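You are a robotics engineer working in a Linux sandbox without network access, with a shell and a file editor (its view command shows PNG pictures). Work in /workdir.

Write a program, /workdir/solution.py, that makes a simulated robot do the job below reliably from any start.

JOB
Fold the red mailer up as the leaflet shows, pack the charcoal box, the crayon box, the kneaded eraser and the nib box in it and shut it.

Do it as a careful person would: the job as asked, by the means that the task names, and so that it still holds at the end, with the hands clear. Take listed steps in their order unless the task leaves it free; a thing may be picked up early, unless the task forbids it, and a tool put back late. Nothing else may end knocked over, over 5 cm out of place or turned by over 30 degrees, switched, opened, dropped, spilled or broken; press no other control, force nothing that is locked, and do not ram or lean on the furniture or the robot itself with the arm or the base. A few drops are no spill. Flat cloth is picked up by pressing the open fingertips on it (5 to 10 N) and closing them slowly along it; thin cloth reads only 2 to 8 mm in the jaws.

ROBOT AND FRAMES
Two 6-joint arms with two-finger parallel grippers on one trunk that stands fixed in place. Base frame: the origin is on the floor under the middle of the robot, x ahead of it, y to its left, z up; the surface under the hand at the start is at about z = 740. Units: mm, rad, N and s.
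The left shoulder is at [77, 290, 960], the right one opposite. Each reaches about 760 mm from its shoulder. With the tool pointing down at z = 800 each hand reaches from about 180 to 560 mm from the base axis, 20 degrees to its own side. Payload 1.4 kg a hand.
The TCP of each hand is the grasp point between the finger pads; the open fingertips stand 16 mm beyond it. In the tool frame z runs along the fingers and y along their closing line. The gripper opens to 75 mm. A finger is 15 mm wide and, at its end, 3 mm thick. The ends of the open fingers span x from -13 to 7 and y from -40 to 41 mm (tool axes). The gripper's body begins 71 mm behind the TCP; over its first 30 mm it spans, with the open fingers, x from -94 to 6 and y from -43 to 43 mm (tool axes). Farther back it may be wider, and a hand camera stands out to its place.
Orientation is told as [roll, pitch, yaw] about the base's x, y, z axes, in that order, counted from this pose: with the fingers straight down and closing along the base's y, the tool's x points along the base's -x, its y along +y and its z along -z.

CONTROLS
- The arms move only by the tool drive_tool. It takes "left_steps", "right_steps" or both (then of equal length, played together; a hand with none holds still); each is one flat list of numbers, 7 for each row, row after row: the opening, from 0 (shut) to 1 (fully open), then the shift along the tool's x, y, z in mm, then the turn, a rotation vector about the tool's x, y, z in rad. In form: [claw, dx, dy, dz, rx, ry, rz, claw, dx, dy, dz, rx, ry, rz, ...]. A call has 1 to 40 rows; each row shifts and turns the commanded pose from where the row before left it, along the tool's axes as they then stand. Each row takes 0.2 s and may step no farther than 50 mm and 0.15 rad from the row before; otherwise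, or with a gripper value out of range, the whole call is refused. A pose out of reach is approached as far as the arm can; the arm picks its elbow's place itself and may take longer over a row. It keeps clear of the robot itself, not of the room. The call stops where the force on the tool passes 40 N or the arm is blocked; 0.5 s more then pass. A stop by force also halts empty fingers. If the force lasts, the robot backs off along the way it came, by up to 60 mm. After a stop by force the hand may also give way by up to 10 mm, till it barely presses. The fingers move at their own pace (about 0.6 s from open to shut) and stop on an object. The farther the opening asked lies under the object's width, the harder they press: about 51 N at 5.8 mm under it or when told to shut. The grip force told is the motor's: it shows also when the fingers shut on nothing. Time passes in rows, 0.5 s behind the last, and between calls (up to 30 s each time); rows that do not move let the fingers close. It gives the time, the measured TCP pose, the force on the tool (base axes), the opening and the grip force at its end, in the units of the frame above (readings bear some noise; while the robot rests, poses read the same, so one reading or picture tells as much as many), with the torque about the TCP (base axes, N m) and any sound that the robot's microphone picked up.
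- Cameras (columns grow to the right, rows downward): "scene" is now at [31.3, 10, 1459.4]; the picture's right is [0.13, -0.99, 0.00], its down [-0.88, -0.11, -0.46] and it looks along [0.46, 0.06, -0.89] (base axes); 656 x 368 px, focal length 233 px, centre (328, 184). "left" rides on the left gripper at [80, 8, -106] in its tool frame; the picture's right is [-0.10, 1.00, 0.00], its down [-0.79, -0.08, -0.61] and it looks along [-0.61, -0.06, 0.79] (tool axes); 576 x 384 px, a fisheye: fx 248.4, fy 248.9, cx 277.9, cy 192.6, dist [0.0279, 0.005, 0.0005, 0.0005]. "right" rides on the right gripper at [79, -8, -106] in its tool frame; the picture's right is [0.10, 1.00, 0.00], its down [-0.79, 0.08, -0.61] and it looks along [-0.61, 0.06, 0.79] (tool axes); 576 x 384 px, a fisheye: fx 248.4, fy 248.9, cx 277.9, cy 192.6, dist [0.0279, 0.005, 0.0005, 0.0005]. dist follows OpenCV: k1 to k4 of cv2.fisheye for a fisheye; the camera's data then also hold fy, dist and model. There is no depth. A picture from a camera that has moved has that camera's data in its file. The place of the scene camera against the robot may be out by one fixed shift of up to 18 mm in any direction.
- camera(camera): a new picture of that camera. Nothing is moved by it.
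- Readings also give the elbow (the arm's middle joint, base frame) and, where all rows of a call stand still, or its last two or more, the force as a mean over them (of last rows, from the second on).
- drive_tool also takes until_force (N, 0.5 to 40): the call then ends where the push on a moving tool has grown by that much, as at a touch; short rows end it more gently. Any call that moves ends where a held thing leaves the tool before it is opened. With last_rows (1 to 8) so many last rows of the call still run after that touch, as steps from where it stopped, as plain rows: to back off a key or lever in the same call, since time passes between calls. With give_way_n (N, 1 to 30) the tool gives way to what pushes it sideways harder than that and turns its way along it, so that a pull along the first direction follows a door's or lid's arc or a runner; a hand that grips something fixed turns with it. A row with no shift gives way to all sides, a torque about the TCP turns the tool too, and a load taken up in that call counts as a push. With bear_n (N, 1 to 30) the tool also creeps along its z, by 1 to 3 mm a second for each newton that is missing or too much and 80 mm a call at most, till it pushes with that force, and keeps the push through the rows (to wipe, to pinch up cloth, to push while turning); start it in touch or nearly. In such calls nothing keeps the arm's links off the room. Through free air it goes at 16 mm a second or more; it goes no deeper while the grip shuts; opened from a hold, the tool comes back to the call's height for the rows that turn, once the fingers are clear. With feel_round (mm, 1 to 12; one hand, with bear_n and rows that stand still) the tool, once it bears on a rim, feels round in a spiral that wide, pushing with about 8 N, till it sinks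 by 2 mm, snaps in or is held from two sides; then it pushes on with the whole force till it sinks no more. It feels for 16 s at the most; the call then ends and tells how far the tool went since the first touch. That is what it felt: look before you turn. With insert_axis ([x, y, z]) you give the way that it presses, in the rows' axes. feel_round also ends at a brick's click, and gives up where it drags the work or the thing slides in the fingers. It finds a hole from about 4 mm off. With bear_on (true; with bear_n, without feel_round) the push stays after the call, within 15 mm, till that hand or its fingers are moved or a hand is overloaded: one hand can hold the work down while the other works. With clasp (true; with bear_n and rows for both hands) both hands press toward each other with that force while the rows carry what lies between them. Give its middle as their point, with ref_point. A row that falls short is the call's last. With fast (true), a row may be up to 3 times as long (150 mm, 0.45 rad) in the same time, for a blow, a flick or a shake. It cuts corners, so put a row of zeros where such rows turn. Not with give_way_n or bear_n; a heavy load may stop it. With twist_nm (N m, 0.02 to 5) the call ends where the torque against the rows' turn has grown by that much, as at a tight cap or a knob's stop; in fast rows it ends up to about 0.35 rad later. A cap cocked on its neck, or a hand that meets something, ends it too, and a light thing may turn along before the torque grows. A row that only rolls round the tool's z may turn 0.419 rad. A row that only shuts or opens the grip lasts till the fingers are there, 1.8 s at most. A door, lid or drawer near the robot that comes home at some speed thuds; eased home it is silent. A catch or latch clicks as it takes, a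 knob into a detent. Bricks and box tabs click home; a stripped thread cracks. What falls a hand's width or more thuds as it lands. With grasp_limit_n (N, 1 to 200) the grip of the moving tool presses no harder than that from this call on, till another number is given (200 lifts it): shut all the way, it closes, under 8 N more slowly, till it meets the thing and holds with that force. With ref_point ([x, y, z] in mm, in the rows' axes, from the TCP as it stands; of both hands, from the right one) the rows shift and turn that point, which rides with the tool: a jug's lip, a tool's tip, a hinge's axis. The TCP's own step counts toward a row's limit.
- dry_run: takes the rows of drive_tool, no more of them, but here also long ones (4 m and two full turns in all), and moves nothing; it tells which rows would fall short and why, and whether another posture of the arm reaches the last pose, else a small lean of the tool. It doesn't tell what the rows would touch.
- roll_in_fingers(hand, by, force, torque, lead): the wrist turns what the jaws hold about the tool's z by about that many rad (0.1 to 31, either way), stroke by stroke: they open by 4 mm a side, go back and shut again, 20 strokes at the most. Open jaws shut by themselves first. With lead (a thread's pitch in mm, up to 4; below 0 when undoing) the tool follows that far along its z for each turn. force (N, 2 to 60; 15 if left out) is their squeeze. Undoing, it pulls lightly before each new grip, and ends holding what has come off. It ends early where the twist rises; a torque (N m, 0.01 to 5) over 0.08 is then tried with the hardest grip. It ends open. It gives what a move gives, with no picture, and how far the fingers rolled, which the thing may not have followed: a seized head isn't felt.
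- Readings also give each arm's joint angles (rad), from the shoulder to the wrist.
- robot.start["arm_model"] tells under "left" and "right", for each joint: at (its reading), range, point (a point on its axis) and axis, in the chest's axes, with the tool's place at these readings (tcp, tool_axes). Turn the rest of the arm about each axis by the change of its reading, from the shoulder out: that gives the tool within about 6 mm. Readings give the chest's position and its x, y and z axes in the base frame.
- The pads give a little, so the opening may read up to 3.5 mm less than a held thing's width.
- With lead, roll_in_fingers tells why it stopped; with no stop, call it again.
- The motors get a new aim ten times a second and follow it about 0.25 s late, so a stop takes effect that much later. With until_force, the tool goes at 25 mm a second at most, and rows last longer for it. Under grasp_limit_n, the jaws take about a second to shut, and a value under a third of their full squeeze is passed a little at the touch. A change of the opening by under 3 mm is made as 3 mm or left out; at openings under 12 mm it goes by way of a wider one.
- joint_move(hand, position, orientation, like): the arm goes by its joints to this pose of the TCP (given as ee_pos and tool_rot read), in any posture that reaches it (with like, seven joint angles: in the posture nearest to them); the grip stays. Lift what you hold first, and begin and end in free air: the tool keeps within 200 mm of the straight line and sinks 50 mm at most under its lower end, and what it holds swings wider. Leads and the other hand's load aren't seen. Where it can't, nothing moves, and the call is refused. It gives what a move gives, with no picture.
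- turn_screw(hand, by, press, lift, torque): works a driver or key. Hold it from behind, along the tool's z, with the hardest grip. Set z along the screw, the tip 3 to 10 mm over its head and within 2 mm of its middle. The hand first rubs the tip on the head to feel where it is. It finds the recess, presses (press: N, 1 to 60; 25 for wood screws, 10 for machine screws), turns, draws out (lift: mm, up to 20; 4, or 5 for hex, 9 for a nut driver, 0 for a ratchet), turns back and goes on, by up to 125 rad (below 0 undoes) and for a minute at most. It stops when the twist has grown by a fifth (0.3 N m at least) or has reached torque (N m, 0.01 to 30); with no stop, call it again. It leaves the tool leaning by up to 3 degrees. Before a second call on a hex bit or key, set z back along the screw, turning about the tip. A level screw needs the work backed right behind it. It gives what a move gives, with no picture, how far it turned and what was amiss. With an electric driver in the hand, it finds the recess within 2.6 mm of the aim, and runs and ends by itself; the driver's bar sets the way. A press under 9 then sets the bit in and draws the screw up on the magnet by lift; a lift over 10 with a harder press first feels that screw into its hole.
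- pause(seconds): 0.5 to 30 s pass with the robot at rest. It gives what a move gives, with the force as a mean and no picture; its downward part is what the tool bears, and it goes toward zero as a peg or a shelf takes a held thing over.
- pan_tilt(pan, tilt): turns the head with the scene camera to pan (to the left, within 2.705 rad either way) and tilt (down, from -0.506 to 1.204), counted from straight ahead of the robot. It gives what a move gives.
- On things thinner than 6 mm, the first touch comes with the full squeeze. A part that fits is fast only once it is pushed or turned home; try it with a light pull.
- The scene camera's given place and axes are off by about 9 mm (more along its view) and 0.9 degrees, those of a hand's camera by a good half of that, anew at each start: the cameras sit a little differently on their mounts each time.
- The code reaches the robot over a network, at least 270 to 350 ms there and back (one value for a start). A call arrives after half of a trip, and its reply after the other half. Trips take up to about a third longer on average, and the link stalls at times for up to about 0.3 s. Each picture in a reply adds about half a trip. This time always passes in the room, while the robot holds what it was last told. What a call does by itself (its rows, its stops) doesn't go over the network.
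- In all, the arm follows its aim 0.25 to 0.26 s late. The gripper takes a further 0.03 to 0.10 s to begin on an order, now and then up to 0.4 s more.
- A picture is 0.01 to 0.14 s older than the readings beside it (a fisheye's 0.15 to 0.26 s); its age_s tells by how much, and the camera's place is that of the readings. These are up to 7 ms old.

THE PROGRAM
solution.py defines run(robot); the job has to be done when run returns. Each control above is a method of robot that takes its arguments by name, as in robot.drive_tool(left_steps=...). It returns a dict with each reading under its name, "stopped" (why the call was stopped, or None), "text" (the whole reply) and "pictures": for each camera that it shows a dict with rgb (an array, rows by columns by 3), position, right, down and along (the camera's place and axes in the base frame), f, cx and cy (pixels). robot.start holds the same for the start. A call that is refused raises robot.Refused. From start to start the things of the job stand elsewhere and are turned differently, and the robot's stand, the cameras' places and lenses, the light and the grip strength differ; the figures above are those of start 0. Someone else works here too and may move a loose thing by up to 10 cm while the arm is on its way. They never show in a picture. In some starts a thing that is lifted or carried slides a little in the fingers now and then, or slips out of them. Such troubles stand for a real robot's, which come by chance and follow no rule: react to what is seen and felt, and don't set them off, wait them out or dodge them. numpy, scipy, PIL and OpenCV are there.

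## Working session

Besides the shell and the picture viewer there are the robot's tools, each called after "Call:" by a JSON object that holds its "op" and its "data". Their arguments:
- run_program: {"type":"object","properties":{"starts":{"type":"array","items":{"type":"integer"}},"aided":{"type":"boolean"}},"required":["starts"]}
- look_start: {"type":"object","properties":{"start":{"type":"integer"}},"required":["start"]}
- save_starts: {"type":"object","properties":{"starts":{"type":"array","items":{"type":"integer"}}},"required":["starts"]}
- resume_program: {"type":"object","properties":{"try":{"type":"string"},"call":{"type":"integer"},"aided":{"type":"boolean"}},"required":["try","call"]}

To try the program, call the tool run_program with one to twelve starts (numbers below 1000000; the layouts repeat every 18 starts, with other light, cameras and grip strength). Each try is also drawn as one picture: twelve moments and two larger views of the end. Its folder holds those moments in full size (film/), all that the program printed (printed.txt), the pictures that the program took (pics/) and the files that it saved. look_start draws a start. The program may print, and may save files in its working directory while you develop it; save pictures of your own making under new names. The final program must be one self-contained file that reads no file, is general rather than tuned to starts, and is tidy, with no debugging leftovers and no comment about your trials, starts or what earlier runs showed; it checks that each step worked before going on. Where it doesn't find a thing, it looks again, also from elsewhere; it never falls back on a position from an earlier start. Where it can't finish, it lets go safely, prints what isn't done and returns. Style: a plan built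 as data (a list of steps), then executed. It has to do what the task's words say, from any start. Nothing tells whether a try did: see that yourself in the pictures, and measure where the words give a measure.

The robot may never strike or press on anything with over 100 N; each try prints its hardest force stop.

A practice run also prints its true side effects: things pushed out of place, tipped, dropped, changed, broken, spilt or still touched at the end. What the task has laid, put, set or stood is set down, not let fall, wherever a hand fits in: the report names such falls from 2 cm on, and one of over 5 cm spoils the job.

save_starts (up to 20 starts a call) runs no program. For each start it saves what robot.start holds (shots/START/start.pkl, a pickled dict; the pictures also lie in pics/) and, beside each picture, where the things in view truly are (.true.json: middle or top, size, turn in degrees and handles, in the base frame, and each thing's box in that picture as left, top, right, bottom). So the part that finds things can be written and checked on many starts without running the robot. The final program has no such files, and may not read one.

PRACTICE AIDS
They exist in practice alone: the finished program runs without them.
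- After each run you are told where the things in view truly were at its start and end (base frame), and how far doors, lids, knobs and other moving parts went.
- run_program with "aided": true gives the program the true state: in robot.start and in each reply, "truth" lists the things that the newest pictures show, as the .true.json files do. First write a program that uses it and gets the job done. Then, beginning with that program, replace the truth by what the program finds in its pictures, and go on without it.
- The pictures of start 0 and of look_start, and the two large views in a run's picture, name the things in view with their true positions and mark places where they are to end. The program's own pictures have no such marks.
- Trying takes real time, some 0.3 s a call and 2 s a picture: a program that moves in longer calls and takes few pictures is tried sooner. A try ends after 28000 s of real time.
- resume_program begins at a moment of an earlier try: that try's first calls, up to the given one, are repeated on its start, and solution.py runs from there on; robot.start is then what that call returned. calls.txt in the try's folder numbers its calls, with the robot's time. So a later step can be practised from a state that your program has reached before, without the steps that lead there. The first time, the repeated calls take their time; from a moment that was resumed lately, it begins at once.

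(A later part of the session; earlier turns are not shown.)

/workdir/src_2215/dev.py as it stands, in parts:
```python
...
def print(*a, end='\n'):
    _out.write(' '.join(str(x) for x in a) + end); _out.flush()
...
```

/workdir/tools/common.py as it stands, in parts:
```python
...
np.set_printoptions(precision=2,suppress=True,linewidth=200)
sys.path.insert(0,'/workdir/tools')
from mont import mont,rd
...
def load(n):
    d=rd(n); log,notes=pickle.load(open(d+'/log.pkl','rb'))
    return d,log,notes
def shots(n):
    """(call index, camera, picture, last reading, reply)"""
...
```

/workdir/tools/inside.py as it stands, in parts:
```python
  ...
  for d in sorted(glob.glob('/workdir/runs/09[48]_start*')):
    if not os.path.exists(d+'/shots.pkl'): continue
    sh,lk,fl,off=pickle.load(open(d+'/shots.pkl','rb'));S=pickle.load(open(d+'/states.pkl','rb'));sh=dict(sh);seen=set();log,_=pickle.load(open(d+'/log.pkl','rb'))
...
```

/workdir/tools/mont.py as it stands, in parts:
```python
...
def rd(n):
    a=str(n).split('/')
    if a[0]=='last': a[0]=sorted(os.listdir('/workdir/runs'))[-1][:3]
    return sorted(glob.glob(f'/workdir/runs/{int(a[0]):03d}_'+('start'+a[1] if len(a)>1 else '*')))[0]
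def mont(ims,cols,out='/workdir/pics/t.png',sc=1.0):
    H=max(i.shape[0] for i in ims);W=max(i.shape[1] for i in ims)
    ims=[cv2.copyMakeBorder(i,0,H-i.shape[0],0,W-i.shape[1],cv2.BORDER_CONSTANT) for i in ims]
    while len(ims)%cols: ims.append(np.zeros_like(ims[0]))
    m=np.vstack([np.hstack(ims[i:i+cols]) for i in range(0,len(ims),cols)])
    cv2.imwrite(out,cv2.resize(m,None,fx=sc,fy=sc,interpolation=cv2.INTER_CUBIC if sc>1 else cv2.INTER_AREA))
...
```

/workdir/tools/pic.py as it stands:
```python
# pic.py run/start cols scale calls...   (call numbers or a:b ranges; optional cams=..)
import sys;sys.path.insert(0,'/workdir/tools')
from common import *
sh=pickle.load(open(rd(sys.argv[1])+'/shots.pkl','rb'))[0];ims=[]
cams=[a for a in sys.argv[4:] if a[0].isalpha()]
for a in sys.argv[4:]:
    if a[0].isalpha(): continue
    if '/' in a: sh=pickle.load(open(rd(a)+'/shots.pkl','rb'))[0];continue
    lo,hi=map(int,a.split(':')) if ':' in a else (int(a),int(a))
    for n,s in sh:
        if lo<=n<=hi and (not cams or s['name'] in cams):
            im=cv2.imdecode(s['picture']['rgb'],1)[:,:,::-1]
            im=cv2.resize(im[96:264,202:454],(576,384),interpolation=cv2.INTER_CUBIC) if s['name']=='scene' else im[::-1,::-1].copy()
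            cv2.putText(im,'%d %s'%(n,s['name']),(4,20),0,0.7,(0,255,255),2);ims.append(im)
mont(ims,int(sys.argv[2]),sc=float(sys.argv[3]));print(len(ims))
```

```bash
cd /workdir; cat src/job.py; cat src/arm.py
```

```text
BENCH = pose(None, (0, 0, TABLE))


def upright(camera):
    return tool(EZ, unit(np.asarray(camera) * [1, 1, 0]))


def toward_shoulder(hand, at):
    return unit([60.0 - at[0], 300.0 * SIDE[hand] - at[1], 0.0])


def arc(hand, a, b):
    """Waypoints along a straight line, the wrist turning joint by joint."""
    qa, qb = [joints(hand, way.pose)[0] for way in (a, b)]
    between = [b.but((1 - t) * (a.at - b.at), R=forward(hand, qa + t * (qb - qa))[:3, :3]) for t in (0.25, 0.5, 0.75)]
    return [a, *between, b]


def easiest(options, least=0.06):
    """Of (merit, choice) pairs, the best choice."""
    merit, choice = max(options, key=lambda option: option[0], default=(-np.inf, None))
    if merit < least:
        raise Trouble('it lies out of reach')
    return choice


def cheapest(options):
    return easiest(((-cost, choice) for cost, choice in options), -1e6)


class Job(Rig):
    """The arms together with what is known of the mailer: its pose and its creases' angles."""

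    def __init__(self, robot):
        super().__init__(robot)
        self.measured, self.box, self.angles = False, None, dict.fromkeys(PANELS, 0.0)
        self.holder, self.front_rest = None, 0.0
        self.misses = Counter()
        self.items, self.parked, self.packed = {}, set(), set()
        self.clicked, self.latched = set(), {}
        self.leaflet = self.far = self.near = self.leftmost = None
        self.flaws = {'scene': np.zeros(6), **{hand: arm.flaws for hand, arm in self.arms.items()}}

    def shot(self, camera):
        return Shot(camera, self.robot.camera(camera=camera)['pictures'][camera], self.arms)

    def view(self, camera):
        return self.shot(camera).view(self.flaws)

    def outlooks(self):
        """Views from the head and the free hands: first from their places at the sides, then from elsewhere."""
        free = [hand for hand in HANDS if not self.arms[hand].goal.force.any()]
        self.home(*free)
        yield [self.view(camera) for camera in ('scene', *free)]
        for x, y, z in ((300, 420, 170), (440, 250, 150), (430, 410, 150)):
            spots = {hand: (x, y * SIDE[hand], z) for hand in free}
            ways = {hand: [Way(upright(toward_shoulder(hand, at)), at, 0)] * 3 for hand, at in spots.items()}
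            self.travel(ways, 110, BENCH)
            yield [self.view(camera) for camera in ('scene', *free)]

    def look(self, *creases):
        """Finds the mailer anew; the named creases may have moved far."""
        fixed = {**self.latched, **({'front': 90.0} if self.holder else {})}
        for least, views in zip((0.72, 0.68, 0.64, 0.6), self.outlooks()):
            share, box, angles = track(views, self.box, self.angles, creases)
            self.share = share
            if share > least:
                self.views, self.box, self.angles = views, box, {**angles, **fixed}
                return
        raise Trouble('the mailer is not seen clearly')

    def lies_at(self, goal, within, degrees):
        return (np.linalg.norm(self.box[:3, 3] - goal[:3, 3]) < within
                and abs(place_of(inv(goal) @ self.box)[2]) < np.radians(degrees))

    def sideways(self):
        """Where the long walls are raised: with the front wall to the right and the lid to the left."""
        return placed(min(max(430.0, self.near + 150), self.far - 245), -75, 100)

    def facing(self):
        """Where the rest is done: with the front wall toward the robot."""
        return on_table(min(415.0, self.far - 195), 0, -np.pi / 2)

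    def room(self, hand, ways, box=None):
        """The least ease of some ways, counting also the table's edge, the leaflet and the other hand's place."""
        least, box = np.inf, self.box if box is None else box
        for way in ways:
            T = box @ way.pose
            least = min(least, ease(hand, T))
            if least < 0:
                break
            if way.force.any():
                q, _, lead = self.arms[hand].solve(way.carried(box))
                least = min(least, ease(hand, forward(hand, q + lead)) - 0.05)
            x, y, z = np.vstack(arm_parts(hand, T, 0)[:-2]).T
            edge = apply(T, TIP)[0] - self.near if way.at[2] < 10 else np.inf
            least = min(least, min(edge, self.far - (x - 0.15 * (z - TABLE)).max(), 220 + (y * SIDE[hand]).min()) / 100)
        return least

    def clear_height(self):
        return 50.0 if self.angles['front'] < 8 else 100.0

    def go(self, hand, *ways, speed=25.0, frame=None, **options):
        self.move({hand: ways}, speed, self.box if frame is None else frame, **options)

    def goal(self, hand):
        return self.arms[hand].goal.carried(inv(self.box))

    def travel(self, goals, height=0.0, frame=None, **options):
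        """Takes hands through the air, no lower than a height."""
        paths = {}
        for hand, ways in goals.items():
            ways = [way.carried(self.box if frame is None else frame) for way in ways]
            ends = [self.arms[hand].goal.free().about(TIP), ways[0].about(TIP)]
            paths[hand] = arc(hand, *[way.but(max(0.0, TABLE + height - way.at[2]) * EZ) for way in ends]) + ways
        self.move(paths, 40.0, **options)

    def home(self, *hands):
        ways = {hand: Way(upright(-EX), (340, 300 * SIDE[hand], TABLE + 160), 0) for hand in hands}
        away = {hand: [way] * 2 for hand, way in ways.items()
                if np.abs(self.arms[hand].goal.pose - way.pose).max() > 0.01}
        if away:
            self.travel(away, 110, np.eye(4))
        for hand in away:
            self.settle(hand)

    def stand_aside(self, *hands):
        self.travel({hand: [Way(upright(swung(-EX, EY, 45 * SIDE[hand])), (290, 440 * SIDE[hand], 200), 0)] * 3
                     for hand in hands or HANDS}, 110, BENCH)

    def bent(self, name, angle):
        """Notes where a crease springs back to from an angle."""
        self.angles[name] = max(self.angles[name], 0.68 * angle - 15)

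    def let_up(self, hand, shift=70 * EZ):
        way = self.goal(hand)
        self.go(hand, way.free(), way.free(6 * EZ), way.free(14 * EZ), way.free(shift))
TIP = np.array([0.0, 0.0, 16.0])
LAG = np.array([4.8, 6.0, 9.0, 6.8, 7.3, 6.2]) * 1e-3
LAG_BY_LOAD = np.array([0.0, 0.85, 0.0, 2.0, 4.0, 0.0]) * 1e-3


class Trouble(Exception):
    """A step could not be done."""


class Way:
    """A waypoint: the tool's turn, where a point of it is, the jaws' opening and the force put on things there."""

    def __init__(self, R, at, opening, force=(0, 0, 0), point=TIP, torque=(0, 0, 0)):
        self.R, self.opening = R, float(opening)
        self.at, self.force, self.point, self.torque = [np.array(v, float) for v in (at, force, point, torque)]
        self.pose = pose(R, self.at - R @ self.point)

    def but(self, shift=0.0, **changes):
        kept = dict(R=self.R, at=self.at + shift, opening=self.opening, force=self.force, point=self.point,
                    torque=self.torque)
        return Way(**{**kept, **changes})

    def free(self, shift=0.0, **changes):
        return self.but(shift, **{'force': (0, 0, 0), 'torque': (0, 0, 0), **changes})

    def carried(self, T):
        R = T[:3, :3]
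        return Way(R @ self.R, apply(T, self.at), self.opening, R @ self.force, self.point, R @ self.torque)

    def about(self, point):
        lever = self.R @ (self.point - point)
        return self.but(-lever, point=point, torque=self.torque + np.cross(lever, self.force))

    def toward(self, other, t):
        start = self.about(other.point)
        at, force, torque = [(1 - t) * getattr(start, k) + t * getattr(other, k) for k in ('at', 'force', 'torque')]
        return Way(self.R @ turn(t * rotvec(self.R.T @ other.R)), at, other.opening, force, other.point, torque)

    def rows_to(self, other, speed):
        start = self.about(other.point)
        return 1 + int(max(np.linalg.norm(other.at - start.at) / speed,
                           np.linalg.norm(rotvec(self.R.T @ other.R)) / min(0.11, 0.04 + speed / 200),
                           np.linalg.norm((other.force - self.force) * [1, 1, 0.4]) / 1.3,
                           abs(other.opening - self.opening) / 20))


class Arm:
    """Turns true tool poses into rows for the motors, allowing for the arm's flaws and its joints' friction."""

    def __init__(self, hand, reply):
        self.hand = hand
        self.flaws = FLAW_MEAN.copy()
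        self.heading = np.zeros(6)
        self.read(reply)
        self.rest(self.reading, 75.0)
        self.mount = inv(self.reading) @ camera_pose(reply['pictures'][hand])

    def read(self, reply):
        self.reading = read_pose(reply, self.hand)
        self.q = joints(self.hand, self.reading)[0]
        self.width = reply[self.hand + '_grip_width']

    def rest(self, command, opening):
        """Starts afresh from where the hand has come to rest."""
        self.command, self.aim = command, self.q
        self.goal = self.here(opening)

    def trail(self):
        return joints(self.hand, self.command)[0] - self.q

    def load(self):
        return gravity(self.hand, self.q) - STIFFNESS * self.trail()

    def now(self):
        return true_pose(self.hand, self.flaws, self.q, self.load())

    def here(self, opening, point=TIP):
        T = self.now()
        return Way(T[:3, :3], apply(T, point), opening, point=point)

    def laden(self):
        """Whether the jaws are shut on something thicker than card."""
        return self.goal.opening == 0 and self.width > 11

    def solve(self, way):
        """Motor angles that truly give this waypoint, their room to the limits, and the lead the command needs."""
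        wrench = np.r_[way.force, way.about(np.zeros(3)).torque] / 1e3
        q, room = joints(self.hand, way.pose)
        for _ in range(3):
            push, weight = jacobian(self.hand, q).T @ wrench, gravity(self.hand, q)
            lead = push / STIFFNESS + self.heading * (LAG + LAG_BY_LOAD * np.abs(weight - push))
            truly = true_pose(self.hand, self.flaws, q, weight - STIFFNESS * lead)
            q, room = joints(self.hand, way.pose @ inv(truly) @ forward(self.hand, q))
        return q, room, lead

    def row(self, way):
        self.heading = np.clip(self.heading + (self.solve(way)[0] - self.aim) / 0.003, -1, 1)
        self.aim, _, lead = self.solve(way)
        command = forward(self.hand, self.aim + lead)
        step = inv(self.command) @ command
        shift, spin = step[:3, 3], rotvec(step[:3, :3])
        share = 1 / max(1.0, np.linalg.norm(shift) / 49.0, np.linalg.norm(spin) / 0.148)
        self.command, self.goal = self.command @ pose(turn(share * spin), share * shift), way
        return [min(1.0, max(0.0, way.opening / 75.0)), *(share * shift), *(share * spin)]


class Rig:
    """Both arms, driven together along waypoints."""

    def __init__(self, robot):
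        self.robot = robot
        self.arms = {hand: Arm(hand, robot.start) for hand in HANDS}
        self.heard, self.views, self.jolts = '', [], 0

    def read(self, reply):
        """Takes in the reply to a move, which outdates the last views."""
        self.heard, self.views = self.heard + reply['text'], []
        for arm in self.arms.values():
            arm.read(reply)
        return reply

    def move(self, paths, speed=25.0, frame=np.eye(4), **options):
        """Takes each hand through its waypoints, the n-th ones together; speed is in mm a row."""
        last, rows = {hand: self.arms[hand].goal for hand in paths}, []
        for k in range(max(map(len, paths.values()))):
            ahead = {hand: path[min(k, len(path) - 1)].carried(frame) for hand, path in paths.items()}
            n = max(last[hand].rows_to(ahead[hand], speed) for hand in paths)
            rows += [{hand: last[hand].toward(ahead[hand], (i + 1) / n) for hand in paths} for i in range(n)]
            last = ahead
        for hand in paths:
            if min(self.arms[hand].solve(row[hand])[1] for row in rows) < -0.01:
                raise Trouble('the %s hand cannot reach far enough' % hand)
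        while rows:
            rows = rows[self.play(rows[:40], options):]

    def play(self, rows, options):
        """Sends rows to the robot and tells how many it ran. A jolt at the hand that holds the work down may pass."""
        steps = {hand + '_steps': [] for hand in rows[0]}
        commands = [{hand: arm.command for hand, arm in self.arms.items()}]
        for row in rows:
            for hand, way in row.items():
                steps[hand + '_steps'] += map(float, self.arms[hand].row(way))
            commands.append({hand: arm.command for hand, arm in self.arms.items()})
        try:
            reply = self.read(self.robot.drive_tool(**steps, **options))
        except self.robot.Refused as refusal:
            for hand, arm in self.arms.items():
                arm.rest(commands[0][hand], arm.width)
            raise Trouble('a move was refused: %s' % refusal)
        why, short = reply['stopped'] or '', re.search(r'out of reach.*?row (\d+)', reply['text'])
        if not (why or short):
            return len(rows)
        pressing = {hand: [arm.goal] for hand, arm in self.arms.items() if hand not in rows[0] and arm.goal.force.any()}
        for hand, arm in self.arms.items():
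            arm.rest(arm.reading if why else commands[int(short.group(1))][hand], arm.goal.opening)
        row = re.search(r'row (\d+)', why)
        jolted = any('(%s hand): the force' % hand in why and np.linalg.norm(reply[hand + '_force']) < 10
                     for hand in pressing)
        self.jolts += jolted
        if 'left the tool' not in why and not (jolted and self.jolts < 3):
            raise Trouble('a move was cut short: ' + (why or 'out of reach'))
        if pressing:
            self.move(pressing)
        return max(1, int(row.group(1))) if row else len(rows)

    def settle(self, hand):
        """Sends a hand that is in free air outright to the pose that its rows should have added up to."""
        command = self.arms[hand].command
        orientation = Rot.from_matrix(command[:3, :3] @ DOWN).as_euler('xyz').tolist()
        with suppress(self.robot.Refused):
            self.read(self.robot.joint_move(hand=hand, position=command[:3, 3].tolist(), orientation=orientation))
```

```bash
cd /workdir; python tools/pic.py 99/42 4 0.75 396:407; cp pics/t.png pics/a.png;  python tools/pic.py 99/42 3 0.9 408:427; cp pics/t.png pics/b.png; sed -n 394,432p runs/099_start42/calls.txt
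```

```text
1
6
394 1066.2 s camera
395 1066.8 s camera
396 1067.3 s camera
397 1072.0 s drive_tool
398 1075.3 s drive_tool
399 1081.3 s drive_tool
400 1083.0 s drive_tool
401 1088.7 s drive_tool
402 1092.8 s drive_tool
403 1095.0 s drive_tool
404 1096.9 s drive_tool
405 1099.4 s drive_tool
406 1100.8 s drive_tool
407 1102.5 s drive_tool
408 1105.6 s drive_tool
409 1108.5 s drive_tool
410 1113.3 s drive_tool
411 1114.3 s joint_move
412 1115.3 s joint_move
413 1115.7 s camera
414 1116.2 s camera
415 1116.7 s camera
416 1125.3 s drive_tool
417 1128.9 s drive_tool
418 1134.4 s drive_tool
419 1143.1 s drive_tool
420 1146.6 s drive_tool
421 1149.5 s drive_tool
422 1154.7 s drive_tool
423 1155.7 s joint_move
424 1156.7 s joint_move
425 1157.1 s camera
426 1157.6 s camera
427 1158.1 s camera
428 1166.5 s drive_tool
429 1170.0 s drive_tool
430 1172.7 s drive_tool
431 1176.5 s drive_tool
432 1177.6 s joint_move
```

View /workdir/pics/a.png

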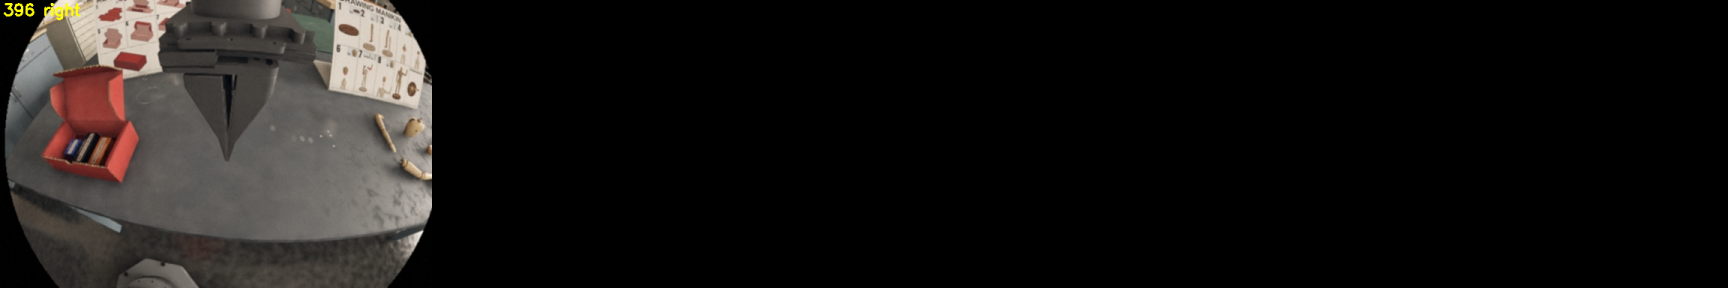

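View /workdir/pics/b.png

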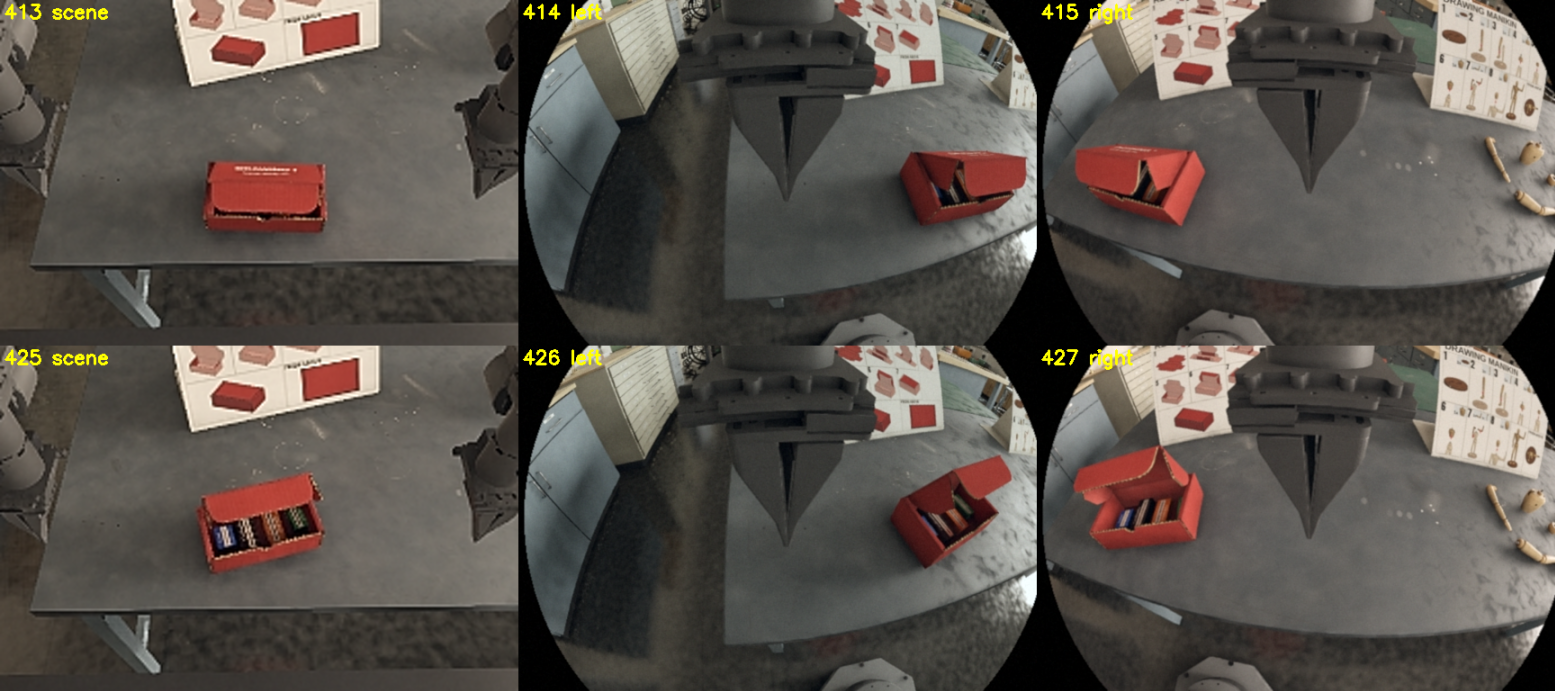

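```bash
cd /workdir; cat > tools/zoom.py <<'E'
# zoom.py run/start cols calls... : crops round the red box
import sys;sys.path.insert(0,'/workdir/tools')
from common import *
sh=pickle.load(open(rd(sys.argv[1])+'/shots.pkl','rb'))[0];ims=[]
for a in sys.argv[3:]:
    if '/' in a: sh=pickle.load(open(rd(a)+'/shots.pkl','rb'))[0];continue
    lo,hi=map(int,a.split(':')) if ':' in a else (int(a),int(a))
    for n,s in sh:
        if lo<=n<=hi:
            im=cv2.imdecode(s['picture']['rgb'],1)[:,:,::-1]
            if s['name']!='scene': im=im[::-1,::-1].copy()
            f=im.astype(float)
            m=((f[...,0]>1.7*f[...,1])&(f[...,0]>60))|((f[...,2]>1.7*f[...,1])&(f[...,2]>60))
            k,lab,st,c=cv2.connectedComponentsWithStats(cv2.dilate(m.astype(np.uint8),np.ones((5,5),np.uint8)))
            i=1+np.argmax(st[1:,4]); cx,cy=st[i,0]+st[i,2]/2,st[i,1]+st[i,3]/2; r=max(st[i,2],st[i,3])*0.62
            M=np.array([[250/r,0,250-cx*250/r],[0,250/r,250-cy*250/r]])
            im=cv2.warpAffine(im,M,(500,500),flags=cv2.INTER_CUBIC)
            cv2.putText(im,'%d %s'%(n,s['name']),(4,20),0,0.7,(0,255,255),2);ims.append(im)
mont(ims,int(sys.argv[2]),sc=1);print(len(ims))
E
python tools/zoom.py 99/42 3 394:427; grep -n "429 TEXT" runs/099_start42/out.txt; sed -n 1,30p tools/common.py; cat src/devjob.py; cat src/dev.py
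```

```text
9
120: 429 TEXT ['left hand out of reach, approached as far as the arm can: row 13 (row 13: t']
import sys,glob,pickle,json,os
import numpy as np,cv2
np.set_printoptions(precision=2,suppress=True,linewidth=200)
sys.path.insert(0,'/workdir/tools')
from mont import mont,rd
def use(g,*names):
    for n in names: exec(compile(open(f'/workdir/src/{n}.py').read(),f'/workdir/src/{n}.py','exec'),g)
def load(n):
    d=rd(n); log,notes=pickle.load(open(d+'/log.pkl','rb'))
    return d,log,notes
def shots(n):
    """(call index, camera, picture, last reading, reply)"""
    d,log,notes=load(n); out=[]; last=None
    fs=sorted(glob.glob(d+'/pics/*.png'),key=lambda f:int(os.path.basename(f).split('_')[0]))
    calls=[(i,c) for i,(name,kw,r) in enumerate(log) if i>0 for c in r['pictures']]
    off=int(os.path.basename(fs[-1]).split('_')[0])-calls[-1][0] if calls else 0
    for i,(name,kw,r) in enumerate(log):
        if 'left_ee_pos' in r: last=r
        for c,p in r['pictures'].items():
            p=dict(p); 
            if i==0: f=f'{d}/pics/000_{c}.png'
            else: f=fs[len(fs)-len(calls)+calls.index((i,c))]
            if not os.path.exists(f): continue
            p['rgb']=cv2.imread(f)[:,:,::-1].copy(); p['file']=os.path.basename(f)
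            out.append((i,c,p,last,r))
    return out
import traceback,time as _time
SHORT={'front wall':'front','back wall':'back','lid':'lid','lid tuck flap':'tuck','tuck flap':'tuck'}
for _t,_n in (('L','left'),('R','right')):
    SHORT.update({_n+' '+k:v+' '+_t for k,v in {'front ear':'front ear','back ear':'back ear','outer wall':'outer','wall top':'top','inner wall':'inner','lid wing':'wing'}.items()})
class Dev(Job):
    def __init__(s,robot):
        if RESUME: robot.start['pictures']={h:dict(position=[0,0,0],right=[1,0,0],down=[0,1,0],along=[0,0,1]) for h in HANDS}
        Job.__init__(s,robot); s.r=robot; s.off=None; s.true=None; s.ang={}; s.things={}; s.fresh=set(); s.shots=[]; s.looks=[]; s.step=0; s.told={}
        if RESUME:
            st=_pk.loads(RESUME)
            for h,d in st.pop('arms').items(): d['goal']=Way(*d['goal']);s.arms[h].__dict__.update(d)
            s.__dict__.update(st)
            if s.leaflet is None: s.leaflet=np.array([(s.far+.15*z,y,740+z) for y in range(-250,110,10) for z in range(0,260,10)])
    def n(s): return FIRST+len(s.r.log)-1
    def tell(s,*a): print('   ',*a)
    def tell_seek(s,name,views,merit,place):
        e=(place_of(inv(s.off@s.things[name])@place)*[1,1,57.3]) if name in s.things and s.off is not None else np.zeros(3);e[2]=(e[2]+90)%180-90
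        if merit<0.75 or np.abs(e).max()>5: print('    seek',name,[v.name[0] for v in views],round(merit,2),place_of(place).round(1),'err',e.round())
    def begin(s,step):
        s.step=PLAN.index(step);s.r.states[s.n()]=s.state()
        print('==',s.n(),step.name,'t=%d'%[l[2]['time_s'] for l in s.r.log if 'time_s' in l[2]][-1])
    def state(s):
        st={k:v for k,v in s.__dict__.items() if k not in('r','robot','arms','views','shots','looks','heard','misses')}
        st['arms']={h:dict(a.__dict__,goal=(a.goal.R,a.goal.at,a.goal.opening,a.goal.force,a.goal.point,a.goal.torque)) for h,a in s.arms.items()}
        return _pk.dumps(st)
    def move(s,*a,**k):
        n=len(s.heard)
        try: Job.move(s,*a,**k)
        finally:
            ex=[l for l in s.heard[n:].replace('time_s','\ntime_s').split('\n') if l and not l.startswith(('left_','right_','left joints','right joints','chest','head','time','stops so'))]
            if ex: print('%4d TEXT'%s.n(),[l[:75] for l in ex])
            s.r.states[s.n()]=s.state()
    def shot(s,c):
        x=Job.shot(s,c);s.shots.append((s.n(),dict(x.__dict__,picture=dict(x.picture,rgb=cv2.imencode('.png',x.picture['rgb'])[1]))))
        for t in s.r.log[-1][2].get('truth',[]):
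            if t['name']=='red mailer': s.true=on_table(*t['centre'][:2],np.radians(t['yaw'])); s.m=t
            elif 'now' in t: n=SHORT.get(t['name'][11:],t['name'][11:]);s.ang[n]=t['now'];s.fresh.add(n)
            elif 'centre' in t and 'yaw' in t: s.things[t['name']]=on_table(*t['centre'][:2],np.radians(t['yaw']))
        return x
    def truly(s):
        if s.true is None: return print()
        if s.off is None: s.off=s.box@inv(s.true)
        new={k:v for k,v in s.ang.items() if abs(v-s.told.get(k,0))>2.5};s.told.update(new)
        print(' | true',(place_of(inv(s.box)@s.off@s.true)*[1,1,57.3]).round().astype(int),'z %d tilt %d'%(s.m['centre'][2]-741,s.m['tilt']) if s.m['tilt'] else '',{k:round(v) for k,v in new.items()} or '')
    def note(s,tag,h,*cams):
        a=s.arms[h];g=s.goal(h)
        print('%4d'%s.n(),tag,h[0],'off',(s.where(h,g.point)-g.at).round().astype(int),'F',(s.box[:3,:3].T@a.felt(g.point)).round().astype(int),'w',a.width,end='')
        if 'truth' in s.r.start:
            for c in dict.fromkeys(cams or [h]): s.shot(c)
        s.truly()
    def look(s,*creases):
        s.fresh=set();before=(s.box.copy(),dict(s.angles));s.share=-1
        try: Job.look(s,*creases)
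        finally:
            s.looks.append((s.n(),len(s.views),before,creases,s.box.copy(),dict(s.angles),{k:s.ang[k] for k in s.fresh}))
            print('%4d look q %.2f moved'%(s.n(),s.share),(place_of(inv(before[0])@s.box)*[1,1,57.3]).round().astype(int),{k:round(s.angles[k]) for k in s.angles if k in creases or abs(s.angles[k]-before[1][k])>2.5} or '',
                  *['ERR %s %+d'%(k,s.angles[k]-s.ang[k]) for k in s.fresh if k in (*WATCHED,*creases) and abs(s.angles[k]-s.ang[k])>4],end='');s.truly()
            s.r.states[s.n()]=s.state()
def run(robot):
    robot=Logged(robot);job=Dev(robot)
    try:
        if RESUME: job.look()
        for step in PLAN[[p.name for p in PLAN].index(FROM) if FROM else job.step:LAST]:
            if not carry_out(job,step): print('FAILED',step.name);back_off(job);break
        else: print('DONE')
    except Exception: print(traceback.format_exc()[-1200:])
    finally:
        print('cpu',round(_time.process_time()));robot.dump();_pk.dump((job.shots,job.looks,job.flaws,job.off),open('shots.pkl','wb'))
import pickle as _pk


class Logged:
    def __init__(self, robot):
        self.r = robot; self.start = robot.start; self.Refused = robot.Refused
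        self.log = [('start', {}, self._slim(robot.start))]; self.notes = []; self.states = {}

    def _slim(self, r):
        r = dict(r)
        r['pictures'] = {c: {k: v for k, v in p.items() if k != 'rgb'} for c, p in r.get('pictures', {}).items()}
        return r

    def __getattr__(self, name):
        def f(**kw):
            try:
                r = getattr(self.r, name)(**kw)
            except self.Refused as e:
                self.log.append((name, kw, {'refused': str(e), 'pictures': {}}))
                raise
            self.log.append((name, kw, self._slim(r)))
            return r
        return f

    def note(self, *a):
        self.notes.append((len(self.log) - 1,) + a)

    def dump(self):
        _pk.dump((self.log, self.notes), open('log.pkl', 'wb')); _pk.dump(self.states, open('states.pkl', 'wb'))


_out = open('out.txt', 'w')


def print(*a, end='\n'):
    _out.write(' '.join(str(x) for x in a) + end); _out.flush()
np.set_printoptions(suppress=True, linewidth=200)

def _felt(self, point=TIP):
    J = jacobian(self.hand, self.q)
    J = (J[:3] + np.cross(J[3:].T, self.reading[:3, :3] @ point).T) / 1e3
    friction = LAG + LAG_BY_LOAD * np.abs(self.load())
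    return np.linalg.lstsq((J / (STIFFNESS * friction)).T, self.trail() / friction - 0.8 * self.heading, rcond=None)[0]
Arm.felt=_felt
Job.where=lambda self,hand,point=TIP: apply(inv(self.box) @ self.arms[hand].now(), point)
```

View /workdir/pics/t.png

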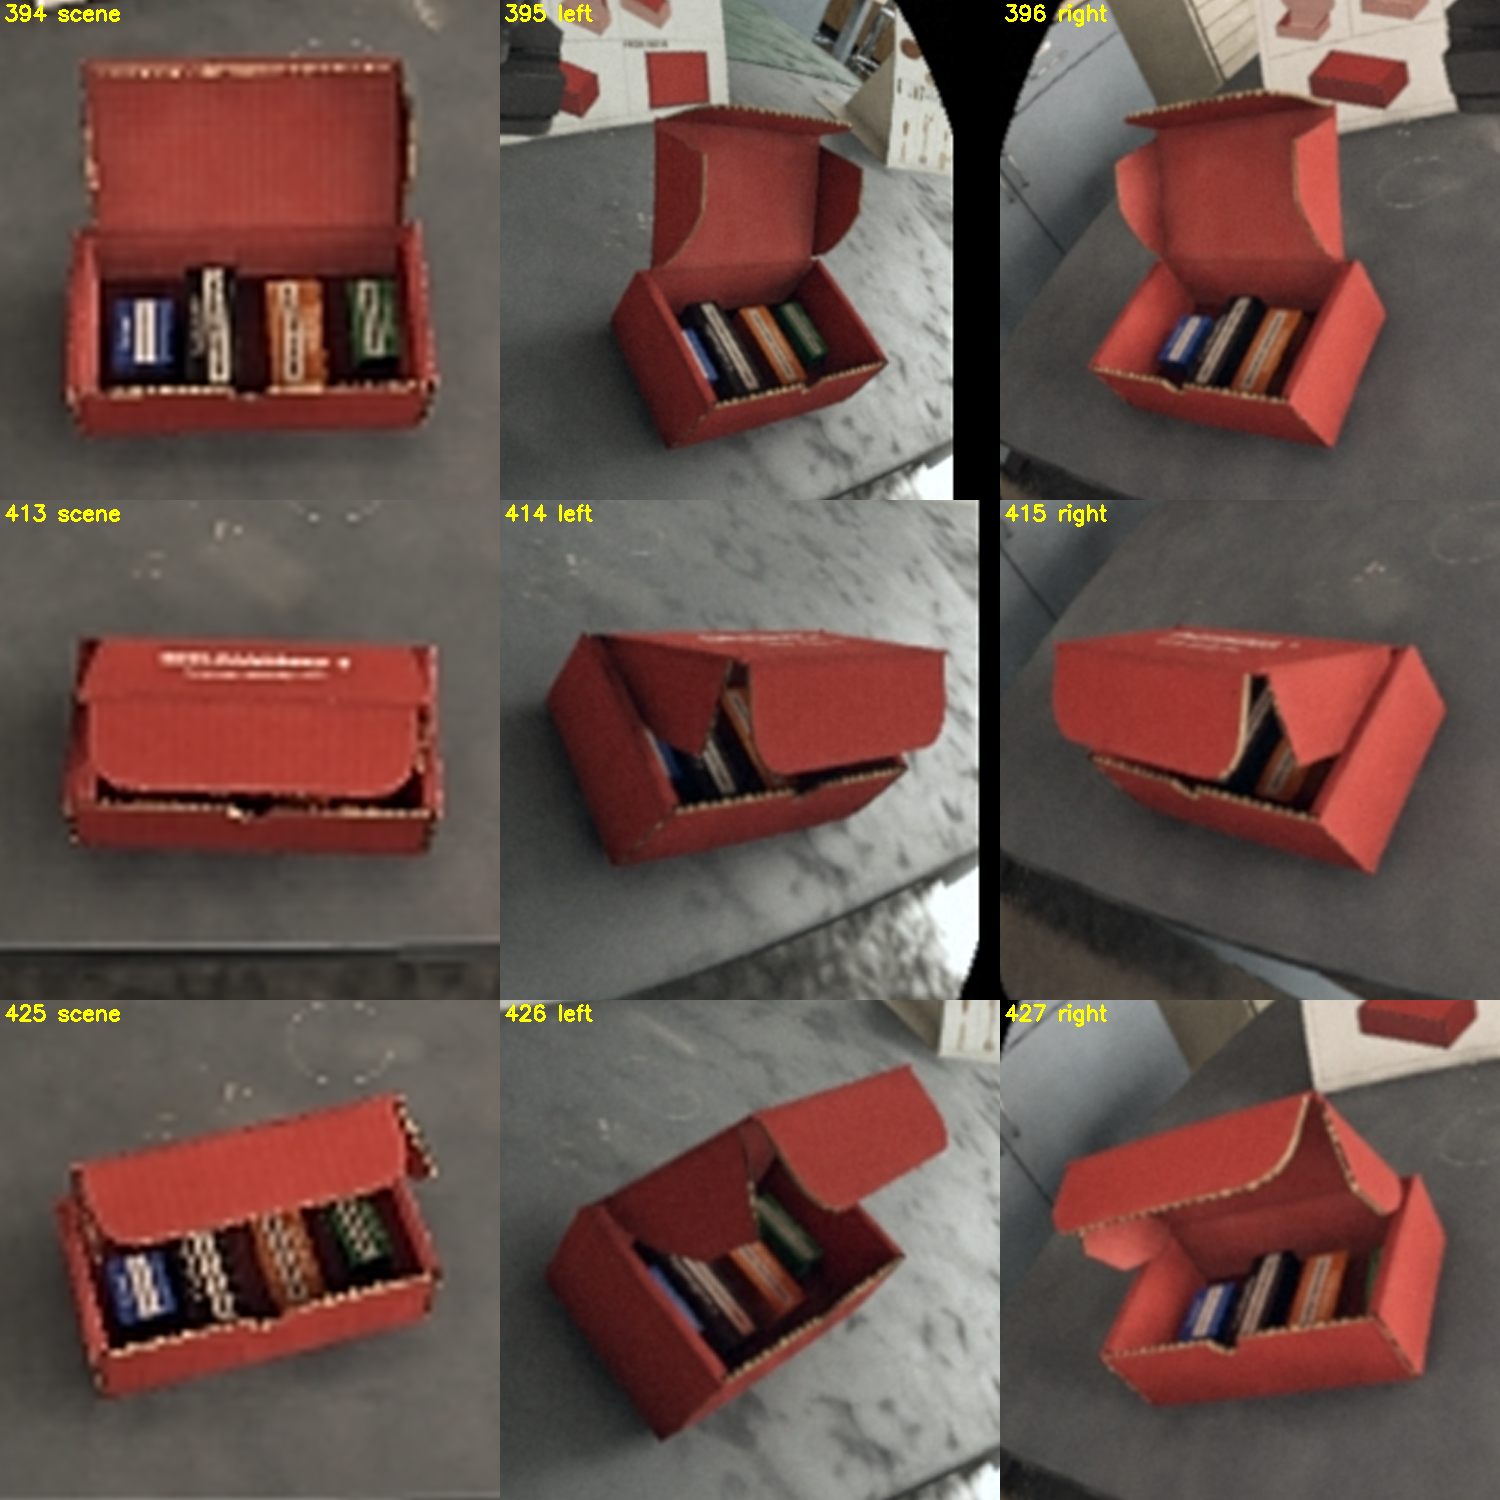

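```bash
cd /workdir; cat src/items.py; cat src/shape.py; sed -n 1,20p src/spot.py
```

```text
SLOTS = {'kneaded eraser': -60.0, 'nib box': 63.0, 'charcoal box': -17.0, 'crayon box': 25.0}
ITEM_SQUEEZE, PACK_LEAN = 8.0, 39.0
PADS = np.array([2.0, 0.0, 11.0])
SEEN_INSIDE = {'kneaded eraser': 0.5, 'nib box': 0.5, 'charcoal box': 0.28, 'crayon box': 0.52}
FOLDED = {**dict.fromkeys(PANELS, 90.0), 'floor': 0.0, 'lid': -27.0}


def gap_to(name, place, points):
    """How far the nearest of some points is from an item."""
    half = np.r_[ITEMS[name], ITEM_HEIGHT] / 2
    return np.linalg.norm(np.maximum(np.abs(apply(inv(place), points) - half * EZ) - half, 0), axis=-1).min()


def grasps(job, name, place, leans, stretch=False):
    """Ways to hold an item, in its own axes, as (merit, hand, way); with stretch, also awkward ones."""
    length, width = ITEMS[name]
    sides = [(s * EX, width, length) for s in (-1, 1)] + [(s * EY, length, width) for s in (-1, 1) if stretch]
    for hand, (camera, span, depth), lean, near in product(HANDS, sides, leans, (0, 1) if stretch else (0,)):
        way = Way(tool(EZ, camera, lean), 9.5 * EZ + near * (depth / 2 - 7) * camera, min(75.0, span + 22), point=PADS)
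        tips = apply(place @ way.pose, TIP + block((-8, 8), (-way.opening / 2 - 3, way.opening / 2 + 3), [0]))
        if span < 72 and all(gap_to(other, at, tips) > 3 for other, at in job.items.items() if other != name):
            room = min(ease(hand, place @ way.but(z * EZ).pose) for z in (0, 35))
            yield min(room, 0.1 if span > 60 or near or lean > 48 else 0.4 if span > width else 0.5), hand, way


def way_in(hand, way, x, y=4.0, yaw=0.0):
    """An item's poses from beside the box, over its side wall and in under the lid's flaps, to a place on its floor."""
    roll, spin = turn(-0.004 * x * EY), turn((yaw - np.sign(way.R[0, 0]) * np.pi / 2) * EZ)
    stages = [(-165 * SIDE[hand], -34, 25, 0), (-150 * SIDE[hand], -34, 66, 8), (x, -29, 66, 8), (x, -6, 64, 8),
              (x, -4, 35, 8), (x, -1, 15, 4), (x, 0, 0, 0)]
    return [pose(roll @ turn(np.radians(pitch) * EX) @ spin, (across, y + ahead, CARD + up + 0.06 * abs(x)))
            for across, ahead, up, pitch in stages]


def packing_grasp(job, name, place, margin):
    """The best way to take an item to the folded box without brushing that, as (merit, hand, way)."""
    obstacles = np.vstack([rim_points(panel_poses(job.facing(), FOLDED)), job.leaflet])
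    for room, hand, way in sorted(grasps(job, name, place, [PACK_LEAN]), key=lambda option: -option[0]):
        beside = way.carried(job.facing() @ way_in(hand, way, SLOTS[name])[0])
        path = [way.carried(place), *arc(hand, way.but(22 * EZ).carried(place), beside)[:-1]]
        if room > 0.06 and all(clears(hand, at, obstacles, margin) for at in path):
            return room, hand, way
    return -1.0, None, None


def in_the_way(job, name, place, margin):
    """Whether an item there lies where the blank will sweep or the hands will work."""
    corners = apply(place, footprint(name, margin))
    middles = np.array([apply(box, MIDDLE) for box in slide(job.box, job.sideways())])
    return (np.linalg.norm(corners[:, None] - middles, axis=2).min() < 228
            or ((corners[:, 0] < middles[-1, 0] + 45) & (np.abs(corners[:, 1] + 35) < 305)).any())


def parking_spot(job, name, hand, way):
    """A place for an item that is out of the way, apart from the others and handy to pack from."""
    options, start = [], job.items[name][:3, 3]
    for x, y in product(np.arange(job.near + 60, job.far - 60, 20), np.arange(-400, job.leftmost + 1, 20)):
        for yaw in np.radians([0, -30 * np.sign(y)]) if y * SIDE[hand] > 200 else ():
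            spot = on_table(x, y, yaw + np.pi * (way.R[0, 0] > 0.5))
            if in_the_way(job, name, spot, 10) or any(gap_to(other, at, apply(spot, footprint(name))) < 35
                                                      for other, at in job.items.items() if other != name):
                continue
            room = min(ease(hand, spot @ way.pose), packing_grasp(job, name, spot, 25)[0], 0.35)
            options.append((room - np.linalg.norm(spot[:3, 3] - start) / 3000, spot))
    return easiest(options)


def seek(job, name, views, reach=np.inf, least=0.6):
    """Notes where views show an item best, within reach of its last place; tells whether they do."""
    last = job.items[name][:2, 3] if name in job.items else np.zeros(2)
    low, high = np.maximum(last - reach, (job.near + 10, -490)), np.minimum(last + reach, (job.far + 80, 490))
    leaflet = block(*zip(job.leaflet.min(0), job.leaflet.max(0)))
    merit, place = max((spot_item(view.without([leaflet], 2).balanced(), name, low, high) for view in views),
                       key=lambda match: match[0], default=(0.0, BENCH))
    job.tell_seek(name, views, merit, place)
    seen = merit > (0.25 if np.linalg.norm(place[:2, 3] - last) < 12 else least)
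    if seen:
        job.items[name] = place
    return seen


def find(job, name):
    """Finds an item near its last place, else anywhere, else from other points of view."""
    if seek(job, name, job.views, 130 if name in job.items else np.inf):
        return
    if not any(seek(job, name, views, least=least) for least, views in zip((0.6, 0.55, 0.5, 0.4), job.outlooks())):
        raise Trouble('the %s is not to be seen' % name)


def is_inside(job, name):
    """Whether an item is seen in the box's red light, or was last known there and is seen nowhere else."""
    view, middle = job.views[0].balanced((1.8, 2.3, 2.3)), job.box[:2, 3]
    merit, place = spot_item(view, name, middle - (30, 75), middle + (30, 75), CARD)
    job.tell_seek(name + ' inside', [view], merit, place)
    if merit > SEEN_INSIDE[name]:
        job.items[name] = place
    else:
        seek(job, name, job.views)
    return (np.abs(place_of(inv(job.box) @ job.items[name])[:2]) < (90, 50)).all()


def find_items(job):
    for name in ITEMS:
        find(job, name)
    job.leftmost = max(345.0, *[place[1, 3] for place in job.items.values()])


def pick(job, name, hand, way):
    """Takes an item off the table, after a look at it from just above."""
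    was = job.items[name]
    job.travel({hand: [way.but(45 * EZ, opening=75)] * 2}, job.clear_height(), was)
    seen = any(seek(job, name, [job.view(camera)], 130) for camera in (hand, 'scene'))
    moved, job.misses[pick, name] = inv(was) @ job.items[name], 0 if seen else job.misses[pick, name] + 1
    if np.linalg.norm(moved[:3, 3]) > 20 or abs(moved[0, 0]) < 0.95 or job.misses[pick, name] == 1:
        raise Trouble('the %s is not seen where it was' % name)
    place = job.items[name] = job.items[name] @ pose(turn(np.pi * EZ * (moved[0, 0] < 0)))
    job.go(hand, way.but(22 * EZ), way, way, speed=10, frame=place)
    take_up(job, hand, way, place)


def take_up(job, hand, way, place):
    job.go(hand, *[way.but(opening=0)] * 6, frame=place, grasp_limit_n=ITEM_SQUEEZE)
    job.go(hand, way.but(22 * EZ, opening=0), speed=15, frame=place)


def holds(job, name, hand, way):
    """Notes an item as being where a hand has taken it; tells whether it is still in the jaws."""
    job.items[name] = on_table(*place_of(job.arms[hand].goal.pose @ inv(way.pose)))
    return job.arms[hand].laden()


def set_down(job, name, hand, way, place, spare, away):
    job.go(hand, way.but(6 * EZ, opening=0), way.but(-EZ, opening=0), way.but(-EZ, opening=0), speed=6, frame=place)
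    opened, job.items[name] = way.but(opening=job.arms[hand].width + spare), place
    job.go(hand, opened, opened, opened.but(0.25 * away), opened.but(away), speed=15, frame=place, grasp_limit_n=200)


def misplaced(job):
    """The items that are in the way or awkward to pack; of one that has been parked, a little less is asked."""
    def amiss(name, place):
        margin, clearance, room = (-10, 8, 0.08) if name in job.parked else (0, 14, 0.2)
        return in_the_way(job, name, place, margin) or packing_grasp(job, name, place, clearance)[0] < room
    return [name for name, place in job.items.items() if amiss(name, place)]


def park(job, names):
    """Moves one of some items to where it is out of the way and handy to pack."""
    obstacles = np.vstack([rim_points(panel_poses(job.box, job.angles)), job.leaflet])
    name, hand, way = easiest([(merit * (1 - abs(way.R[2, 0] + 0.5) / 10), (name, hand, way)) for name in names
                               for merit, hand, way in grasps(job, name, job.items[name], (0, 20, 35, 45, 51), True)
                               if merit > 0 and clears(hand, way.carried(job.items[name]), obstacles, 4)], 0.0)
    spot = parking_spot(job, name, hand, way)
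    pick(job, name, hand, way)
    if holds(job, name, hand, way):
        job.travel({hand: [way.but(22 * EZ, opening=0)]}, 0, spot)
    if holds(job, name, hand, way):
        set_down(job, name, hand, way, spot, 22, 50 * EZ)
        job.parked.add(name)
    job.look()
    find(job, name)


def make_room(job):
    for name in misplaced(job):
        find(job, name)
    park(job, misplaced(job))


def lower_in(job, name, hand, way, poses, first):
    """Sets an item down on the box's floor and draws the hand out; tells whether the item was still held."""
    if holds(job, name, hand, way):
        job.go(hand, *[way.but(opening=0).carried(at) for at in poses[first:6]], speed=12)
    held = holds(job, name, hand, way)
    if held:
        set_down(job, name, hand, way, job.box @ poses[6], 5, 20 * EZ)
    job.go(hand, *[way.but(opening=job.goal(hand).opening).carried(at).but(-5 * EY) for at in poses[2:0:-1]])
    return held


def bring_in(job, name):
    """Carries an item from the table to its place in the row; tells whether it was set down there."""
    find(job, name)
    _, hand, way = packing_grasp(job, name, job.items[name], 5)
    if hand is None:
        park(job, [name])
        return False
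    poses, held = way_in(hand, way, SLOTS[name]), way.but(opening=0)
    pick(job, name, hand, way)
    if holds(job, name, hand, way):
        job.travel({hand: [held.carried(poses[0])]})
    if not holds(job, name, hand, way):
        return False
    job.go(hand, held.carried(poses[1]), held.carried(poses[2]))
    return lower_in(job, name, hand, way, poses, 3)


def lay_straight(job, name):
    """Takes up an item that has fallen into the box and sets it down clear of the front wall; tells whether it did."""
    (x, y, yaw), (length, width) = place_of(inv(job.box) @ job.items[name]), ITEMS[name]
    hand, behind = WORKER[1 if x > 0 else -1], np.clip(-y, 0, length / 2 - 10)
    way = Way(tool(EZ, EX, np.interp(y + behind, (-35, 0), (10, PACK_LEAN))), (-behind, 0, 9.5), width + 11, point=PADS)
    poses = way_in(hand, way, x, y, np.clip(yaw % np.pi - np.pi / 2, -0.6, 0.6))
    job.misses[lay_straight, name] += 1
    job.travel({hand: [way.carried(at) for at in poses[1:3]]}, 90)
    job.go(hand, *[way.carried(at) for at in poses[3:]], speed=10)
    take_up(job, hand, way, job.box @ poses[6])
    return lower_in(job, name, hand, way, way_in(hand, way, SLOTS[name], min(y + 14, 4.0)), 5)


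def pack(job, name):
    set_straight(job)
    fallen = job.misses[pack, name] and is_inside(job, name)
    job.misses[pack, name] += 1
    laid = lay_straight(job, name) if fallen else bring_in(job, name)
    job.look()
    if is_inside(job, name) and (laid or job.misses[lay_straight, name] > 1):
        job.packed.add(name)
def block(xs, ys, zs):
    return np.array([(x, y, z) for x in xs for y in ys for z in zs], float)


def rod(a, b, radius):
    u = unit(np.cross(b - a, [0.3, 0.5, 0.1]))
    v = np.cross(unit(b - a), u)
    return np.array([end + radius * (np.cos(t) * u + np.sin(t) * v)
                     for end in (a, b) for t in np.arange(8) * np.pi / 4])


def hand_parts(hand, width):
    """The hand as the corners of convex parts, in tool axes."""
    cuts = [(16, -6, 7, 2.5), (0, -17, 7.5, 4), (-24, -38, 9, 10), (-36, -55, 9.5, 15), (-47, -94, 10, 20),
            (-64, -94, 10, 24)]
    parts = [np.vstack([block((x0, x1), (s * width / 2, s * (width / 2 + thick)), [z]) for z, x0, x1, thick in pair])
             for s in (-1, 1) for pair in zip(cuts, cuts[1:])]
    y = 8 * SIDE[hand]
    return parts + [block((-94, 10), (-43, 43), (-82, -55)), block((-94, -70), (-18, 18), (-112, -82)),
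                    rod(np.array([-44, 0, -82]), np.array([-44, 0, -195]), 31),
                    block((-20, 72), (y - 8, y + 8), (-126, -114)), block((68, 100), (y - 15, y + 15), (-136, -104))]


def arm_parts(hand, T, width):
    """The hand, wrist and arm as convex parts in the base frame."""
    _, axes, at = chain(hand, joints(hand, T)[0])
    out = SIDE[hand] * axes[4]
    return [apply(T, part) for part in hand_parts(hand, width)] + [
        rod(at[4] + 25 * out, at[4] + 90 * out, 32), rod(at[3] - 36 * axes[3], at[3] + 36 * axes[3], 36),
        rod(at[3], at[4] + 60 * out, 30), rod(at[2], at[3], 68), rod(at[1], at[2], 60)]


def clears(hand, way, points, margin):
    """Whether an arm at a waypoint keeps off those of some points that stand above the table."""
    points = points[points[:, 2] > TABLE + 12]
    for part in arm_parts(hand, way.pose, way.opening):
        near = points[((points > part.min(0) - margin) & (points < part.max(0) + margin)).all(1)]
        if len(near):
            planes = ConvexHull(part).equations
            if (near @ planes[:, :3].T + planes[:, 3]).max(1).min() < margin:
                return False
    return True
ITEMS = {'kneaded eraser': (42.0, 32.0), 'nib box': (52.0, 26.0), 'charcoal box': (82.0, 32.0),
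         'crayon box': (70.0, 30.0)}
ITEM_HEIGHT = 16.0
CONTRAST = {'kneaded eraser': 0.5, 'nib box': 0.35, 'charcoal box': 0.9, 'crayon box': 0.4}
PRINT = {'label': (0.46, -0.26, 0.10), 'brand': (0.24, 0.20, 0.38),
         'above': (0.5, 0.14, 0.5), 'below': (0.5, -0.5, -0.3)}


def footprint(name, margin=0.0):
    x, y = np.array(ITEMS[name]) / 2 + margin
    return block((-x, 0, x), (-y, 0, y), [0])


def tint(name, rgb):
    """How much each pixel has of an item's colour, from 0 to 1."""
    r, g, b = np.moveaxis(rgb / (rgb.sum(-1, keepdims=True) + 30), -1, 0)
    share = {'kneaded eraser': np.minimum(b - r, 1.5 * (b - g)) / 0.08 - 0.6,
             'nib box': np.minimum(g - r, g - b) / 0.05 - 0.5,
             'crayon box': np.minimum(r - g - 0.008, 1.5 * (g - b) - 0.25 * (r - b)) / 0.04 - 0.7,
             'charcoal box': 2.4 - np.ptp([r, g, b], axis=0) / 0.04}[name]
```

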